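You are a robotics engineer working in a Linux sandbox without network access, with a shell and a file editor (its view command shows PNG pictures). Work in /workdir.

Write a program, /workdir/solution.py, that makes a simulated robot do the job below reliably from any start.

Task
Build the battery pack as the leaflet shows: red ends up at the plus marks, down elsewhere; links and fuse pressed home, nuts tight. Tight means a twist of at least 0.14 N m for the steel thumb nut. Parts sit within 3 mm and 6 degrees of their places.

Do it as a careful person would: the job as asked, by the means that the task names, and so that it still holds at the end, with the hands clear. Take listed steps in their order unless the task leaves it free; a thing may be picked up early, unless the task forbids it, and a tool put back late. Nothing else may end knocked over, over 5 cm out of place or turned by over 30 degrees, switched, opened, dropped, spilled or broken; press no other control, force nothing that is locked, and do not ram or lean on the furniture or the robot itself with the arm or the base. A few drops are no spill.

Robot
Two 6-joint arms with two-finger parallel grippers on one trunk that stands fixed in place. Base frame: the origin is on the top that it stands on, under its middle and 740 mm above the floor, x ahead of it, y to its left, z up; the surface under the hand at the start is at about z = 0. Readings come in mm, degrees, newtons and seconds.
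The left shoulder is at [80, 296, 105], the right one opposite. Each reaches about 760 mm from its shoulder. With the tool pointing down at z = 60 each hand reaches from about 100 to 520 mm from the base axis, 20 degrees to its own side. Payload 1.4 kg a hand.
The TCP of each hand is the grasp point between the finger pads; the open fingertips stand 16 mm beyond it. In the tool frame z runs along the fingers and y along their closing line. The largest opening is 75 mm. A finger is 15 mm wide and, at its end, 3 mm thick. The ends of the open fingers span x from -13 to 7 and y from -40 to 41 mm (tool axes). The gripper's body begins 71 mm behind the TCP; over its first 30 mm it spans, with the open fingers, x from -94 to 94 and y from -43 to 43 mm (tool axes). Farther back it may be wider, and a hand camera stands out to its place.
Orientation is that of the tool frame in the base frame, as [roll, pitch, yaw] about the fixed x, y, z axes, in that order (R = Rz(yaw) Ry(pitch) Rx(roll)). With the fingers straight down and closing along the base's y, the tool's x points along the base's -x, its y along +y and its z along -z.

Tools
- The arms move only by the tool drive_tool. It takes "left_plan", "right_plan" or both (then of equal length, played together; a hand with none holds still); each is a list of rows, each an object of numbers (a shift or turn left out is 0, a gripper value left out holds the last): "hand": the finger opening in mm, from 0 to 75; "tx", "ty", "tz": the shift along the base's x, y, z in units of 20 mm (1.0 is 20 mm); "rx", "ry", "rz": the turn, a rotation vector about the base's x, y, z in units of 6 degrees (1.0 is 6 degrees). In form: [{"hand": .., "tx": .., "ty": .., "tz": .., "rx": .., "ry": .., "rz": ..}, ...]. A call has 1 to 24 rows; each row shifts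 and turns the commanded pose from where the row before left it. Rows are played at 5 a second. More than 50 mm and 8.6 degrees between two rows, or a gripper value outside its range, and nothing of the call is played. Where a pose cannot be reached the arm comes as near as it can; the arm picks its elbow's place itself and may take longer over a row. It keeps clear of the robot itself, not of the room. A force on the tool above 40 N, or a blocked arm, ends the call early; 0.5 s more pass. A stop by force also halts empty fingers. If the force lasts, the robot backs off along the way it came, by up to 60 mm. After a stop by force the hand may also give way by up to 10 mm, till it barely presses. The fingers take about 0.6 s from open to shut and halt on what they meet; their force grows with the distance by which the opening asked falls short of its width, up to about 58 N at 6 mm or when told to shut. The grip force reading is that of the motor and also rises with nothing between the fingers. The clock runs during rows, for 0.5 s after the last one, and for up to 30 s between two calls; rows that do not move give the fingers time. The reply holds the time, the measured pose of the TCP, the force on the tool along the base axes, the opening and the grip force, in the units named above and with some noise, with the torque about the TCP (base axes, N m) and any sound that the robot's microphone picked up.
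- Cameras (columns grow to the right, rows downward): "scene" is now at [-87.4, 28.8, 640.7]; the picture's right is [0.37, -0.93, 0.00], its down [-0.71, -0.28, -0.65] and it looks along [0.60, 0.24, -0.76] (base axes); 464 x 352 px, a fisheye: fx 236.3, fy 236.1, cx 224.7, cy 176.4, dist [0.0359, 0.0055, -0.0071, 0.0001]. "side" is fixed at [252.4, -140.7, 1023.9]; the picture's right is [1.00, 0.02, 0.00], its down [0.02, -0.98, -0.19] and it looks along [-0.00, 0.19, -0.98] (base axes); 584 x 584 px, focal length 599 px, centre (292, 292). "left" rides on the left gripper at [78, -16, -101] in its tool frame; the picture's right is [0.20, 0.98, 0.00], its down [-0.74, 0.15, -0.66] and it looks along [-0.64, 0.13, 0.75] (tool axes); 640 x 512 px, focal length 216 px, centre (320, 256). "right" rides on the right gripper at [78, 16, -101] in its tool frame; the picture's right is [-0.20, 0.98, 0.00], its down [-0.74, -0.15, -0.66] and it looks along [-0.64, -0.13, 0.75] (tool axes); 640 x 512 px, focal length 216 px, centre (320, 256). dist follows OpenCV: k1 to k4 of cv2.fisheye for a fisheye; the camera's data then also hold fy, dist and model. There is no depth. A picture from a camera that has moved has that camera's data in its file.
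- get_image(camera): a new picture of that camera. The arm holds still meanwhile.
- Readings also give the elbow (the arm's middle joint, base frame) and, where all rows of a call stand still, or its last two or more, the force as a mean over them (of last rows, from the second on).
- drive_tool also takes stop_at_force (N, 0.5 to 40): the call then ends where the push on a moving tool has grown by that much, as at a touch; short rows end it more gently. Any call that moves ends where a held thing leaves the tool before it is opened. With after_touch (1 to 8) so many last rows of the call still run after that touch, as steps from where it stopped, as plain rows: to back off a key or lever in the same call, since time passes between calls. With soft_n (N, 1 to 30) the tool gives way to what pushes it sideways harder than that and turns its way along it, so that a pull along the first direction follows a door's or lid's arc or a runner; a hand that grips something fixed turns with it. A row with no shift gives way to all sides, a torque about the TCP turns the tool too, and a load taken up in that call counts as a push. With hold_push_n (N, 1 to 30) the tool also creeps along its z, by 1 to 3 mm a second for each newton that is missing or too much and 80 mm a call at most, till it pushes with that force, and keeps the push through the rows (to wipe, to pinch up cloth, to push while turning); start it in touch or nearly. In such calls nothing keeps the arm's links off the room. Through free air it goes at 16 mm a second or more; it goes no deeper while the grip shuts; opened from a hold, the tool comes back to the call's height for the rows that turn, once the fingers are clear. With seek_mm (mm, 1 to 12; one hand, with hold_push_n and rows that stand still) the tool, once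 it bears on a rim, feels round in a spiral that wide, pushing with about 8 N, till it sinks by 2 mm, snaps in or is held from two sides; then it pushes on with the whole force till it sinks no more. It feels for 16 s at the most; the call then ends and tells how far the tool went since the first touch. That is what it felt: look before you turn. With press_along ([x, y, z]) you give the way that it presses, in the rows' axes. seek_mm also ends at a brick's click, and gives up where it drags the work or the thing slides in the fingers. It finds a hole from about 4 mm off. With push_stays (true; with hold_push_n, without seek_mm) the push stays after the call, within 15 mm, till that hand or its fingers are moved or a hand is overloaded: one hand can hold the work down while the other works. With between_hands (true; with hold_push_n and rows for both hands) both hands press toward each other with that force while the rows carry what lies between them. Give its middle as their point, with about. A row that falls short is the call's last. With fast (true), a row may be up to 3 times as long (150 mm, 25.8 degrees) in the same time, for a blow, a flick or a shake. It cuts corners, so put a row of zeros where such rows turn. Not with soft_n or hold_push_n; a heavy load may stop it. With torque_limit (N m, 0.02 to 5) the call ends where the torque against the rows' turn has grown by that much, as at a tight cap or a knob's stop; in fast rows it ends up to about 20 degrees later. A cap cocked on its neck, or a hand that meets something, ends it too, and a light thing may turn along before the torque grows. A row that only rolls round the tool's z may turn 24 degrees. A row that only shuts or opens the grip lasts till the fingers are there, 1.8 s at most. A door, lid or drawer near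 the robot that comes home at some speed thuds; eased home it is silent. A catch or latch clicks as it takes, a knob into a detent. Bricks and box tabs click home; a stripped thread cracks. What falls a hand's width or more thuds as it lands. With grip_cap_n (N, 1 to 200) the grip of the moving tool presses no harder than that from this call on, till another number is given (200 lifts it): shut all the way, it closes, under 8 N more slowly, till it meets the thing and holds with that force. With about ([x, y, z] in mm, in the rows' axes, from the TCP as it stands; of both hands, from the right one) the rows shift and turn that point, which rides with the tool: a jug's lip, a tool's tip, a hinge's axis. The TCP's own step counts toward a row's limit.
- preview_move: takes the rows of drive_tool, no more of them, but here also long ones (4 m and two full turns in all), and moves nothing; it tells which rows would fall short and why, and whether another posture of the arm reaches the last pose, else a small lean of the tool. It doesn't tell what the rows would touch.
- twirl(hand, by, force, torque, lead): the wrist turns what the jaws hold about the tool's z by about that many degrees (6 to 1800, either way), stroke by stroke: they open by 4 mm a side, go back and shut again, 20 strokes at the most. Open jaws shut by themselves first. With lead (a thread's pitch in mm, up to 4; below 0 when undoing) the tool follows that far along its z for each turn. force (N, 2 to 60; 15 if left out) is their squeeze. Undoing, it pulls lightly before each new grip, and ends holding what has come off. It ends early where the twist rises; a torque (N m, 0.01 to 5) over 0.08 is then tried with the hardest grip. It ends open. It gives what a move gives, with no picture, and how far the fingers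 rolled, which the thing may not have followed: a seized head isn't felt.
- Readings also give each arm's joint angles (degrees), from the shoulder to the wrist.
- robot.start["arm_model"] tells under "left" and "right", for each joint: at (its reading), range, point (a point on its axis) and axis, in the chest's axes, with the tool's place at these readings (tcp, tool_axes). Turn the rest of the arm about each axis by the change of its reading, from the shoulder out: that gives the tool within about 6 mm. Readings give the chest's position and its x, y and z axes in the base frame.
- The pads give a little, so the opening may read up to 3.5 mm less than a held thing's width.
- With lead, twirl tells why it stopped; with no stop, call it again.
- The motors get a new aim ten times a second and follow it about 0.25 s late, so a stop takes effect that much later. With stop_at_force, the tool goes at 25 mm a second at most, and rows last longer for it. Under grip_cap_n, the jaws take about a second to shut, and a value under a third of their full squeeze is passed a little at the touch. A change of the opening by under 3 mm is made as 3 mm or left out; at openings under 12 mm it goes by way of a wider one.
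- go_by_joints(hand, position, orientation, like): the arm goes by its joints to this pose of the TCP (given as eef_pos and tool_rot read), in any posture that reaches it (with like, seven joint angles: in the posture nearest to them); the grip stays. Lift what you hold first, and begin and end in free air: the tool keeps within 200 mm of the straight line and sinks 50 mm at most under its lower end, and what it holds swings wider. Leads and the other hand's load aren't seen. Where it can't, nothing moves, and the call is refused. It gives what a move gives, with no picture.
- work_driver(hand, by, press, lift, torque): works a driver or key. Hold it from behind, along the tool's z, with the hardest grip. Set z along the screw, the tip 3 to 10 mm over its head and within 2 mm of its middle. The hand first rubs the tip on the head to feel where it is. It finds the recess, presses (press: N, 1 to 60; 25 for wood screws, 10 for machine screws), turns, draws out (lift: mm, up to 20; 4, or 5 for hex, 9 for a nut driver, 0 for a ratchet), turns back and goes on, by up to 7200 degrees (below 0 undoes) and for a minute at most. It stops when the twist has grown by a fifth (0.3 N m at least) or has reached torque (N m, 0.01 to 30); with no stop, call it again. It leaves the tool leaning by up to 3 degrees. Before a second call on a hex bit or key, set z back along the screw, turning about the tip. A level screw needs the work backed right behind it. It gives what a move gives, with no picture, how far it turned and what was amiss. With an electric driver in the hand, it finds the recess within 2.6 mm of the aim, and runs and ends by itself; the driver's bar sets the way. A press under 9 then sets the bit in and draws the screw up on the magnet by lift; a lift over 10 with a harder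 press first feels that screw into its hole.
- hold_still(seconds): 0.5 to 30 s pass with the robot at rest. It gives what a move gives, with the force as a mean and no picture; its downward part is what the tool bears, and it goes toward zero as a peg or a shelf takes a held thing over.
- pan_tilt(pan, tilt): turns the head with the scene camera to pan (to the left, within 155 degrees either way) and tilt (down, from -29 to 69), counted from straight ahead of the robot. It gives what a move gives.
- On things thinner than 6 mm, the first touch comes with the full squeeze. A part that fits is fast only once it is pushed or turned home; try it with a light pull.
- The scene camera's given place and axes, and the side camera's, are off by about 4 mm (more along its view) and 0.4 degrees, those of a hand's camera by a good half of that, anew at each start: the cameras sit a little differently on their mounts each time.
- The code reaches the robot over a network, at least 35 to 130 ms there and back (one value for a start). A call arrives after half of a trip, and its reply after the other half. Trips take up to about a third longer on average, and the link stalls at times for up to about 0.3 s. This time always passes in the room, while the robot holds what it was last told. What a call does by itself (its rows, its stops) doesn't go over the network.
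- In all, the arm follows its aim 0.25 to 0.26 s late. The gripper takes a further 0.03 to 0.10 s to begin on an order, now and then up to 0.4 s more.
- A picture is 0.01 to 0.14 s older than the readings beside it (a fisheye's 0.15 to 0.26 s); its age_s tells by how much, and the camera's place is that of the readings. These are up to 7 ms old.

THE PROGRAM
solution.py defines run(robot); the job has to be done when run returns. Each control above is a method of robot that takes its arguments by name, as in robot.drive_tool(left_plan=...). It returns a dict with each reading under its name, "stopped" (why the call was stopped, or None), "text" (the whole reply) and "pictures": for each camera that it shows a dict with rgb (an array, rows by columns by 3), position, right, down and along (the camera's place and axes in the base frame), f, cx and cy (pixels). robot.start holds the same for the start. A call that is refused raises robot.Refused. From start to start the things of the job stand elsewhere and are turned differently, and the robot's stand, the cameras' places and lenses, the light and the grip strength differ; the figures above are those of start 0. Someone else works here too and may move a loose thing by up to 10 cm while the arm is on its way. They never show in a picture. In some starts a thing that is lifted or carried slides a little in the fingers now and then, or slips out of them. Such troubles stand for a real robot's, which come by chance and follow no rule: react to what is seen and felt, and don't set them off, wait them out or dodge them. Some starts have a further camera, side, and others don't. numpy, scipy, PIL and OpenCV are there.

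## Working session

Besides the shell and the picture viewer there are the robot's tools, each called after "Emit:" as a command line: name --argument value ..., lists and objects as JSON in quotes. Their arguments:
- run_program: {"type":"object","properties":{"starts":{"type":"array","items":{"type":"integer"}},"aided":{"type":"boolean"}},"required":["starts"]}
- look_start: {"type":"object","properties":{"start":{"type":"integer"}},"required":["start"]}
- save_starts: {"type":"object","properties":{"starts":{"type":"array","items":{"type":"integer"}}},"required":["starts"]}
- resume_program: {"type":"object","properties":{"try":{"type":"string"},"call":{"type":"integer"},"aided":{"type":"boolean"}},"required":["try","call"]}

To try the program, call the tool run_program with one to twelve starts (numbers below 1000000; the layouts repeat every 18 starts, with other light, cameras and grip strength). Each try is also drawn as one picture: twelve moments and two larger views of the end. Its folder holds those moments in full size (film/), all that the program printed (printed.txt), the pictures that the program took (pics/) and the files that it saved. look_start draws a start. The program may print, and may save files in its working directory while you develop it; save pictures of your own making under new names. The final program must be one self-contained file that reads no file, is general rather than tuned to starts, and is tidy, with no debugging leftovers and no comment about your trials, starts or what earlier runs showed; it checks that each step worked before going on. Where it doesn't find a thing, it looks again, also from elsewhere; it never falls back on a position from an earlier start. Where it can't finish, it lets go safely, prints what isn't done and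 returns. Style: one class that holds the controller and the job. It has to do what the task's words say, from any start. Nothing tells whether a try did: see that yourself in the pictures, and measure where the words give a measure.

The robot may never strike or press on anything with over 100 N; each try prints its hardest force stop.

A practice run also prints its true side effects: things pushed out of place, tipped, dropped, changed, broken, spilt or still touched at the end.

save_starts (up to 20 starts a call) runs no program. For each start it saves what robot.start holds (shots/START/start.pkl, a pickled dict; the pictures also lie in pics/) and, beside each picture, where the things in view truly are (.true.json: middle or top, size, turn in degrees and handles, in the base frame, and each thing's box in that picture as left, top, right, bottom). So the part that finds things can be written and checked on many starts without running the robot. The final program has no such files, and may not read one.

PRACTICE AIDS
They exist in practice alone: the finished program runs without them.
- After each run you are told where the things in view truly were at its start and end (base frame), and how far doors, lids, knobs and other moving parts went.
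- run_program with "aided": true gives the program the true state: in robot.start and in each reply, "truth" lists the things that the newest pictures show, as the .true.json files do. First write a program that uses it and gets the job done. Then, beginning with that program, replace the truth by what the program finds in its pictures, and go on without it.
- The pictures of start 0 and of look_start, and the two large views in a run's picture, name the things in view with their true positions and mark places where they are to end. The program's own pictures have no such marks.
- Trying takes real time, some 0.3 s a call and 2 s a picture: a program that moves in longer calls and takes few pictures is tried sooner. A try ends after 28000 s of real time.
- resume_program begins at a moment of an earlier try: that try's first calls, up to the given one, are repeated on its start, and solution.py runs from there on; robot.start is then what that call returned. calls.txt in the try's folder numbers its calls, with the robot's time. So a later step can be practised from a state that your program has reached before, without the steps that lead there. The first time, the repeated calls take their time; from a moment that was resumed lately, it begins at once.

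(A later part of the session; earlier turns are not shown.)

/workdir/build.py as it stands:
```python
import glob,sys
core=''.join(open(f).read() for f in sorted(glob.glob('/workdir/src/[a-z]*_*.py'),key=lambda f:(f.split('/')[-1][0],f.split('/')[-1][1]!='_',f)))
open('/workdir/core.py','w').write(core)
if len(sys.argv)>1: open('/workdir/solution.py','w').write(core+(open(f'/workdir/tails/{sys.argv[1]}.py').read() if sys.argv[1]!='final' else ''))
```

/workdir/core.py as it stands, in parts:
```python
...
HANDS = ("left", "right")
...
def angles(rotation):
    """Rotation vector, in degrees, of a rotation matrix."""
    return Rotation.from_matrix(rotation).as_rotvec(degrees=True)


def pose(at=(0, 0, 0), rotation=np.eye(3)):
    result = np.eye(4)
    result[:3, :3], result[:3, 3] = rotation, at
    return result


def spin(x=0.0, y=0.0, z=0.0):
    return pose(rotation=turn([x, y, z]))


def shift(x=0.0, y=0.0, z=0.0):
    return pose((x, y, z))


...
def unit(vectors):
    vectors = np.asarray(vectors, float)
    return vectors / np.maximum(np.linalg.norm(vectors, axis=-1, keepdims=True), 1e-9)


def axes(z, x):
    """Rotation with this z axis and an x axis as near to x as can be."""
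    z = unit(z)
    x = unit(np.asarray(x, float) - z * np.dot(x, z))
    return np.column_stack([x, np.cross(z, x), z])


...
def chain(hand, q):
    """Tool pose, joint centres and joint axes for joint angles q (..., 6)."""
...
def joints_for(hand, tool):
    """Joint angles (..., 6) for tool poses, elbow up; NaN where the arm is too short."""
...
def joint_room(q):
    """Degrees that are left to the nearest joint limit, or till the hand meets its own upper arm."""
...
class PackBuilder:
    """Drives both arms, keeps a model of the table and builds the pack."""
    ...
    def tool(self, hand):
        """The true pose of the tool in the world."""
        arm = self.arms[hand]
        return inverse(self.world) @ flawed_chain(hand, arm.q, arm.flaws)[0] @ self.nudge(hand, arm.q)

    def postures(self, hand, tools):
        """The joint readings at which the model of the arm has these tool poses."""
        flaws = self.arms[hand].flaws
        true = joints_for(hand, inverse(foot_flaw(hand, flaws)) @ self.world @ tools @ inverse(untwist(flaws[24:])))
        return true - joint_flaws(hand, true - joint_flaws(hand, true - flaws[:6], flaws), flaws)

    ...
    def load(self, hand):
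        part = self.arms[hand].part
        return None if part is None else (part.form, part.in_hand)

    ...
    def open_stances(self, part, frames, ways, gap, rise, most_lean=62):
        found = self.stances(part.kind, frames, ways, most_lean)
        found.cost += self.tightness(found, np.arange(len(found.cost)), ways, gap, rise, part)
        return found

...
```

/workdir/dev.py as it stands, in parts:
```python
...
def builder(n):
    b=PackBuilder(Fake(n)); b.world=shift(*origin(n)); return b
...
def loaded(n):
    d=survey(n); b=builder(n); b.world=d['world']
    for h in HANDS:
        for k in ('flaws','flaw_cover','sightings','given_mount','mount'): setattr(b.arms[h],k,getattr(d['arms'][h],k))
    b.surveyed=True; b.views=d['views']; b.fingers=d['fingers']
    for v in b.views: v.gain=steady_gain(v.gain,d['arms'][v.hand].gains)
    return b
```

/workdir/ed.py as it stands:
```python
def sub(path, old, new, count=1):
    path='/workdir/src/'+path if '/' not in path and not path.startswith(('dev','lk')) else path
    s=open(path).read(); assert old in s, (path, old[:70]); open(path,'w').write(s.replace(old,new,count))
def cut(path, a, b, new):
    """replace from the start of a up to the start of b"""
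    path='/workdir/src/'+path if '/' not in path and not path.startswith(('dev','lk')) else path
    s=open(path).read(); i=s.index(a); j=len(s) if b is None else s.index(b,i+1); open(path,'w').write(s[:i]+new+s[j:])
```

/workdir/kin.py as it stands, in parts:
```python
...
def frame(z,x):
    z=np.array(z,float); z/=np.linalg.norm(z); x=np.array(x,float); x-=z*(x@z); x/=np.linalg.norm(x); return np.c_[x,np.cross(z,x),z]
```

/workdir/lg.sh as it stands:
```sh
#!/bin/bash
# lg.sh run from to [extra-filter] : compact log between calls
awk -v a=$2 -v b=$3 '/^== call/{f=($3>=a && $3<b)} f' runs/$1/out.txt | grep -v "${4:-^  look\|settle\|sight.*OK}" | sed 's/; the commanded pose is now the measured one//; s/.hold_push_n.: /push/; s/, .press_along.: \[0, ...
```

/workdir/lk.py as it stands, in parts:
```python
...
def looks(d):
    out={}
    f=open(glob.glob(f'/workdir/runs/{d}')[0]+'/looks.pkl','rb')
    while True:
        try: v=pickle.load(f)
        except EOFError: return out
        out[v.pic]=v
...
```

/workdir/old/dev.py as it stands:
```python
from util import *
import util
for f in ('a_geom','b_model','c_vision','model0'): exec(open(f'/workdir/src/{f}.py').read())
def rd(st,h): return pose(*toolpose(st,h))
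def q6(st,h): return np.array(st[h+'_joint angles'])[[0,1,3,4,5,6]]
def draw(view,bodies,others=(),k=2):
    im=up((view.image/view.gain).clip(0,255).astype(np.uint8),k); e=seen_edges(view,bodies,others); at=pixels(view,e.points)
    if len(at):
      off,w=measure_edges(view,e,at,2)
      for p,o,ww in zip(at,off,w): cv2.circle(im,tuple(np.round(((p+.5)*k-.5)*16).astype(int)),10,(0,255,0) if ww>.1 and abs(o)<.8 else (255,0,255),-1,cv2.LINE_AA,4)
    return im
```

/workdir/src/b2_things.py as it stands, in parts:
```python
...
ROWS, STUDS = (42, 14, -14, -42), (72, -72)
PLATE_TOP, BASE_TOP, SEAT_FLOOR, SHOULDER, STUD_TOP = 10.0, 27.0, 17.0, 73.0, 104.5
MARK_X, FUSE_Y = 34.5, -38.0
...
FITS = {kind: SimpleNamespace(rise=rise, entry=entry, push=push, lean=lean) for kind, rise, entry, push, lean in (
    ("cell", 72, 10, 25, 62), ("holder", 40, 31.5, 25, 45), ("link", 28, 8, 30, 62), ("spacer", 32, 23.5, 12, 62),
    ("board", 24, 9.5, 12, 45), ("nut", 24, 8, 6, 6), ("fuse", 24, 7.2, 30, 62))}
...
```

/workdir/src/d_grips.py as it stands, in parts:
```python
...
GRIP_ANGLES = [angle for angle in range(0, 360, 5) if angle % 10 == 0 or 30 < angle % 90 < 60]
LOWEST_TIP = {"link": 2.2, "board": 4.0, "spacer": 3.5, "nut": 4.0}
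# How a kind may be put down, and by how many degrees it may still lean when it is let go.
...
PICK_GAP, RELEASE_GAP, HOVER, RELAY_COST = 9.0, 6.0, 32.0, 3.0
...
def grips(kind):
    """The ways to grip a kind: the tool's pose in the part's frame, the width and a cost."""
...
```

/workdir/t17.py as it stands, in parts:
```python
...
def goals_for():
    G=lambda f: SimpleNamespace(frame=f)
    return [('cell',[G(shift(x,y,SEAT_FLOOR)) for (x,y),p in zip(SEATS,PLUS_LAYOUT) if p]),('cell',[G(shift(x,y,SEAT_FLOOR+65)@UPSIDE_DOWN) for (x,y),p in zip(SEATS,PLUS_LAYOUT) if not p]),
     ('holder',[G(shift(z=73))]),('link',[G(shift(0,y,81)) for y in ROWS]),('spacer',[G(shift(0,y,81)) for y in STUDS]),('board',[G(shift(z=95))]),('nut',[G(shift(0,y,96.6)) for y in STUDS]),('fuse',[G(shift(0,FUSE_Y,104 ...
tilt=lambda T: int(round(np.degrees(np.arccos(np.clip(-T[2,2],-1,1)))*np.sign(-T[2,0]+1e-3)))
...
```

```bash
cd /workdir && python - <<'EOF'
from ed import *
sub('b2_things.py','SEAT_FLOOR, SHOULDER, STUD_TOP = 10.0, 27.0, 17.0, 73.0, 104.5','SEAT_FLOOR, SHOULDER, STUD_TOP = 10.0, 27.0, 17.2, 74.0, 104.5')
sub('d_grips.py','"link": 2.2, ','')
s=open('t17.py').read().replace('z=73','z=74').replace(',81)',',82)').replace('z=95','z=96').replace('96.6','97.6').replace('104.6','105.6'); open('t17.py','w').write(s)
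EOF
python build.py; cat > t25.py <<'EOF'
from dev import *
import sys,collections
exec(open('t17.py').read().split('for n in')[0].split('import sys')[1])
def summary(e,ways,k):
    ok=np.isfinite(e.cost)&(e.place==k); d=collections.defaultdict(set)
    for h,w,t in zip(e.hand[ok],e.way[ok],e.tool[ok]):
        if abs(tilt(t))>=35 and (len(ways)!=120 or ways[w].width!=12.8): d[HANDS[h][0]].add(tilt(t))
    return ' '.join(h+':'+','.join(str(x) for x in sorted(v)) for h,v in sorted(d.items()))
for n in map(int,sys.argv[1:]):
    b=loaded(n); b.parts,b.leaflet=pickle.load(open(f'v/parts{n}.pkl','rb')); print('layout',n,b.world[:2,3].round())
    for kind,goals in goals_for():
        ps=[]
        for g in goals:
            p=next(p for p in b.parts if p.kind==kind and p.place is None); p.frame=g.frame; p.place=g; ps.append(p)
        if kind in('link','fuse') or goals[0].frame[2,2]<0:
            ways=[w for w in grips(kind) if kind=='cell' or w.width>15]
            for p in ps:
                e=b.open_stances(p,p.frame[None],ways,RELEASE_GAP,FITS[kind].rise); print('  ',kind,p.frame[:2,3],summary(e,ways,0))
EOF
python t25.py 5 3
```

```text
layout 5 [284.  89.]
   cell [18. 42.] l:35,40,45,50,55 r:35,40,45,50
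   cell [ 18. -14.] l:35,40,45,50 r:35,40,45,50
   cell [-18.  14.] l:35,40,45,50,55,60 r:-55,-50,-45,-40,-35,35,40,45,50,55,60
   cell [-18. -42.] l:-55,-50,-45,-40,-35,35,40,45,50,55,60 r:-60,-55,-50,-45,-40,-35,35,40,45,50,55,60
   link [ 0. 42.] l:-50,-45,-40,-35,40,45,50,55,60 r:40,45,50,55,60
   link [ 0. 14.] l:40,45,50,55,60 r:40,45,50,55,60
   link [  0. -14.] l:40,45,50,55,60 r:40,45,50,55,60
   link [  0. -42.] l:40,45,50,55,60 r:40,45,50,55,60
   fuse [  0. -38.] l:50,55,60 r:50,55,60
layout 3 [ 342. -153.]
   cell [18. 42.] l:-50,-45,-40,-35,35,40,45,50,55,60 r:35,40,45,50
   cell [ 18. -14.] l:40,45,50 r:35,40,45,50
   cell [-18.  14.] l:-55,-50,-45,-40,-35,35,40,45,50,55,60 r:35,40,45,50,55,60
   cell [-18. -42.] l:-55,-50,-45,40,45,50 r:35,40,45,50,55,60
   link [ 0. 42.] l:40,45,50,55,60 r:40,45,50,55,60
   link [ 0. 14.] l:40,45,50,55,60 r:40,45,50,55,60
   link [  0. -14.] l:40,45,50,55,60 r:40,45,50,55,60
   link [  0. -42.] l:40,45,50,55,60 r:-50,-45,-40,-35,40,45,50,55,60
   fuse [  0. -38.] r:50,55,60
```

```bash
cd /workdir && cat > tails/meet.py <<'EOF'

import sys; sys.path.insert(0,'/workdir')
from devlog import *
@logged
def run(robot):
    b=PackBuilder(robot)
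    def row(h,T):
        a=b.arms[h].read; s=np.r_[(T[:3,3]-a[:3,3])/20,angles(T[:3,:3]@a[:3,:3].T)/6]
        return dict(zip(("tx","ty","tz","rx","ry","rz"),s.tolist()),hand=20.0)
    c=np.array([270.,0,200])
    def best(h,z,at,close):
        Ts=[pose(at,axes(z,s*np.cross(close,z))) for s in (1,-1)]; r=[float(joint_room(joints_for(h,T))) for T in Ts]; return Ts[int(np.argmax(r))],max(r)
    for name,zl,zr,cl,cr in (('90deg',(0,-1,-1),(0,1,-1),(1,0,0),(0,1,1)),('facing',(0.3,-1,-.4),(0.3,1,-.4),(1,.3,0),(1,-.3,0))):
        for d in (60,30,16,8,0,-8,-20):
            L,rl=best('left',unit(zl),c+(0,d/2,0),unit(cl)); R,rr=best('right',unit(zr),c-(0,d/2,0),unit(cr))
            print(name,d,'room',round(rl),round(rr))
            robot.preview_move(left_plan=[row('left',L)],right_plan=[row('right',R)])
EOF
python build.py meet
```

```text
(no output)
```

Emit:
run_program --starts '[1]'

```text
start 1: the program ran to its end; ended at 2 s after 14 calls; force stops 0; side effects: none; picture: runs/019_start1/film.png
truly, at the start (base frame, mm): light blue lithium cell middle [274.0, 126.0, 43.0], turned 48.0 degrees; light blue lithium cell middle [416.0, 225.0, 33.0], turned 57.0 degrees; light blue lithium cell middle [244.0, 277.0, 33.0], turned 98.0 degrees; light blue lithium cell middle [235.0, 143.0, 43.0], turned -4.0 degrees; light blue lithium cell middle [308.0, 217.0, 43.0], turned -90.0 degrees; light blue lithium cell middle [421.0, 112.0, 33.0], turned -39.0 degrees; light blue lithium cell middle [382.0, 131.0, 43.0], turned 67.0 degrees; light blue lithium cell middle [364.0, 95.0, 43.0], turned -178.0 degrees; white cell holder middle [203.0, -10.0, 22.0], turned -90.0 degrees; black spacer middle [364.0, -185.0, 17.0], turned -90.0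 degrees; black spacer middle [327.0, -210.0, 17.0], turned -135.0 degrees; protection board middle [375.0, -10.0, 25.0], turned -90.0 degrees; orange link middle [155.0, -148.0, 13.0], turned -180.0 degrees; orange link middle [338.0, -300.0, 12.0], turned -110.0 degrees; orange link middle [276.0, -323.0, 7.0], turned -56.0 degrees; orange link middle [145.0, -258.0, 12.0], turned -177.0 degrees
truly, at the end (base frame, mm): light blue lithium cell middle [274.0, 126.0, 43.0], turned 48.0 degrees; light blue lithium cell middle [416.0, 225.0, 33.0], turned 57.0 degrees; light blue lithium cell middle [244.0, 277.0, 33.0], turned 98.0 degrees; light blue lithium cell middle [235.0, 143.0, 43.0], turned -4.0 degrees; light blue lithium cell middle [308.0, 217.0, 43.0], turned -90.0 degrees; light blue lithium cell middle [421.0, 112.0, 33.0], turned -39.0 degrees; light blue lithium cell middle [382.0, 131.0, 43.0], turned 67.0 degrees; light blue lithium cell middle [364.0, 95.0, 43.0], turned -178.0 degrees; white cell holder middle [203.0, -10.0, 22.0], turned -90.0 degrees; black spacer middle [364.0, -185.0, 17.0], turned -90.0 degrees; black spacer middle [327.0, -210.0, 17.0], turned -135.0 degrees; protection board middle [375.0, -10.0, 25.0], turned -90.0 degrees; orange link middle [155.0, -148.0, 13.0], turned -180.0 degrees; orange link middle [338.0, -300.0, 12.0], turned -110.0 degrees; orange link middle [276.0, -323.0, 7.0], turned -56.0 degrees; orange link middle [145.0, -258.0, 12.0], turned -177.0 degrees
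calls 14 pics 0 sim 0 cpu 0 wait 2
```

```bash
cd /workdir && cut -c1-250 runs/019_start1/out.txt | head -50
```

```text
90deg 60 room 34 35
   [1 preview_move] every row is in reach
90deg 30 room 36 36
   [2 preview_move] every row is in reach
90deg 16 room 36 37
   [3 preview_move] every row is in reach
90deg 8 room 37 38
   [4 preview_move] every row is in reach
90deg 0 room 37 38
   [5 preview_move] every row is in reach
90deg -8 room 37 38
   [6 preview_move] every row is in reach
90deg -20 room 38 39
   [7 preview_move] every row is in reach
facing 60 room 35 35
   [8 preview_move] every row is in reach
facing 30 room 36 36
   [9 preview_move] every row is in reach
facing 16 room 37 37
   [10 preview_move] every row is in reach
facing 8 room 37 37
   [11 preview_move] every row is in reach
facing 0 room 37 37
   [12 preview_move] every row is in reach
facing -8 room 38 38
   [13 preview_move] every row is in reach
facing -20 room 38 38
   [14 preview_move] every row is in reach
```

```bash
cd /workdir && cat > t26.py <<'EOF'
from lk import *
for run in ('018_start0','018_start1'):
    L=looks(run); ck=sorted(glob.glob(f'runs/{run}/ck/*.pkl'),key=lambda f:int(os.path.basename(f)[:-4]))[-1]
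    b=builder(0); vars(b).update(pickle.load(open(ck,'rb')))
    last=None
    for k,v in L.items():
        p=v.tool[:3,3]
        if abs(p[0])<8 and abs(abs(p[1])-72)<8 and 112<p[2]<126 and v.held and v.held[0]=='nut':
            q=b.postures(v.hand,v.tool); print(run,k,v.n,v.hand,p.round(),q.round(),'read lean %.1f'%np.degrees(np.arccos(-chain(v.hand,q)[0][2,2])))
for n,(x,y) in {0:(345,40),1:(295,-10),3:(345,-160),5:(295,90),7:(295,-110),8:(345,140)}.items():
    for sy in (72,-72):
        s=''
        for h in HANDS:
            T=np.array([shift(x,y+sy,118)@spin(z=a)@spin(y=180) for a in range(-180,180,10)]); q=joints_for(h,T); r=joint_room(q)
            s+='  '+h[0]+' '+''.join('#' if a>8 else '+' if a>3 else '.' for a in r)+' J4max %.0f'%np.nanmax(np.r_[q[:,3],0])
        print(n,sy,s)
EOF
python t26.py
```

```text
018_start0 157 426 left [  1.  72. 125.] [ 26.  12.  90.  77.  89. 102.] read lean 1.3
018_start0 159 436 left [  0.  72. 126.] [ 26.  12.  90.  77.  88. 102.] read lean 2.0
018_start0 160 438 left [  0.  73. 121.] [ 25.  12.  92.  75.  88. 101.] read lean 2.6
018_start0 161 440 left [  0.  71. 121.] [  40.   11.   92.   75.   88. -103.] read lean 2.9
018_start0 162 442 left [  0.  71. 121.] [  40.   10.   93.   74.   87. -103.] read lean 3.6
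018_start0 163 444 left [  1.  72. 123.] [ 39.  12.  90.  75.  86. -93.] read lean 4.3
018_start0 164 446 left [  2.  73. 121.] [ 39.  11.  92.  75.  86. -98.] read lean 4.4
018_start0 174 479 right [ -1. -72. 122.] [ 36.  22.  78.  80.  87. 113.] read lean 2.9
018_start0 175 481 right [  0. -73. 123.] [ 36.  24.  76.  81.  87. 103.] read lean 2.8
018_start0 176 483 right [  0. -76. 122.] [ 36.  21.  80.  80.  88. 118.] read lean 2.5
018_start0 177 485 right [  1. -77. 124.] [ 36.  20.  80.  79.  87. 117.] read lean 2.6
018_start0 178 487 right [  2. -75. 125.] [35. 24. 75. 80. 86. 95.] read lean 3.8
018_start1 142 418 right [ -0. -72. 122.] [ 49.   8.  96.  76.  89. -98.] read lean 1.0
018_start1 143 420 right [  2. -76. 120.] [ 34.   6.  99.  76.  88. 118.] read lean 2.0
018_start1 176 521 left [  1.  73. 125.] [ 53.  11.  91.  77.  89. -97.] read lean 1.6
018_start1 177 523 left [  0.  73. 126.] [ 53.  11.  92.  76.  89. -97.] read lean 2.0
018_start1 180 535 left [  0.  72. 123.] [ 53.  11.  92.  75.  89. -97.] read lean 2.2
018_start1 181 537 left [  0.  73. 122.] [ 52.  11.  92.  76.  88. -99.] read lean 2.8
018_start1 182 539 left [  1.  73. 122.] [  52.   10.   92.   77.   88. -107.] read lean 1.9
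018_start1 183 541 left [  1.  72. 122.] [  52.   12.   91.   77.   88. -102.] read lean 1.6
018_start1 184 543 left [  1.  72. 122.] [  52.   10.   94.   77.   89. -117.] read lean 1.2
018_start1 185 545 left [ -4.  71. 123.] [  53.    9.   94.   78.   89. -118.] read lean 0.9
0 72   l ...+########+++++++########......... J4max 80  r .................................... J4max 100
0 -72   l .................................... J4max 101  r ...........#+++++............++++++. J4max 88
1 72   l ..#######################+.......... J4max 79  r ............+....................... J4max 103
1 -72   l .................................... J4max 100  r ...........#######################+. J4max 78
3 72   l .................................... J4max 99  r ..........+#####++++++++++++######.. J4max 81
3 -72   l .................................... J4max 0  r ........#######################+.... J4max 76
5 72   l ...+#######################+........ J4max 75  r .................................... J4max 0
5 -72   l ..####+++++++++++++++####........... J4max 83  r ............+++++.............++++++ J4max 89
7 72   l .+++..................+++........... J4max 94  r ...........+######+++++++++++######. J4max 81
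7 -72   l .................................... J4max 0  r .........########################... J4max 75
8 72   l .....#######################+....... J4max 76  r .................................... J4max 0
8 -72   l ...####++++++++++++++++###+......... J4max 83  r .................................... J4max 104
```

```bash
cd /workdir && ls && wc -l src/*
```

```text
G.pkl
__pycache__
both.sh
build.py
core.py
dev.py
devjob.py
devlog.py
ed.py
ex.py
kin.py
lg.sh
lk.py
mix.json
old
pics
reg.pkl
runs
shots
solution.py
src
start0
t10.py
t11.py
t12.py
t13.py
t14.py
t15.py
t16.py
t17.py
t18.py
t19.py
t20.py
t21.py
t22.py
t23.py
t24.py
t25.py
t26.py
t8.py
t9.py
tails
util.py
v
   261 src/a_geom.py
   117 src/b2_things.py
   147 src/b_model.py
   374 src/c2_find.py
   338 src/c_vision.py
   100 src/d_grips.py
   217 src/e1_motion.py
   159 src/e2_look.py
   113 src/e3_plan.py
   220 src/e4_handle.py
    60 src/e5_job.py
  2106 total
```

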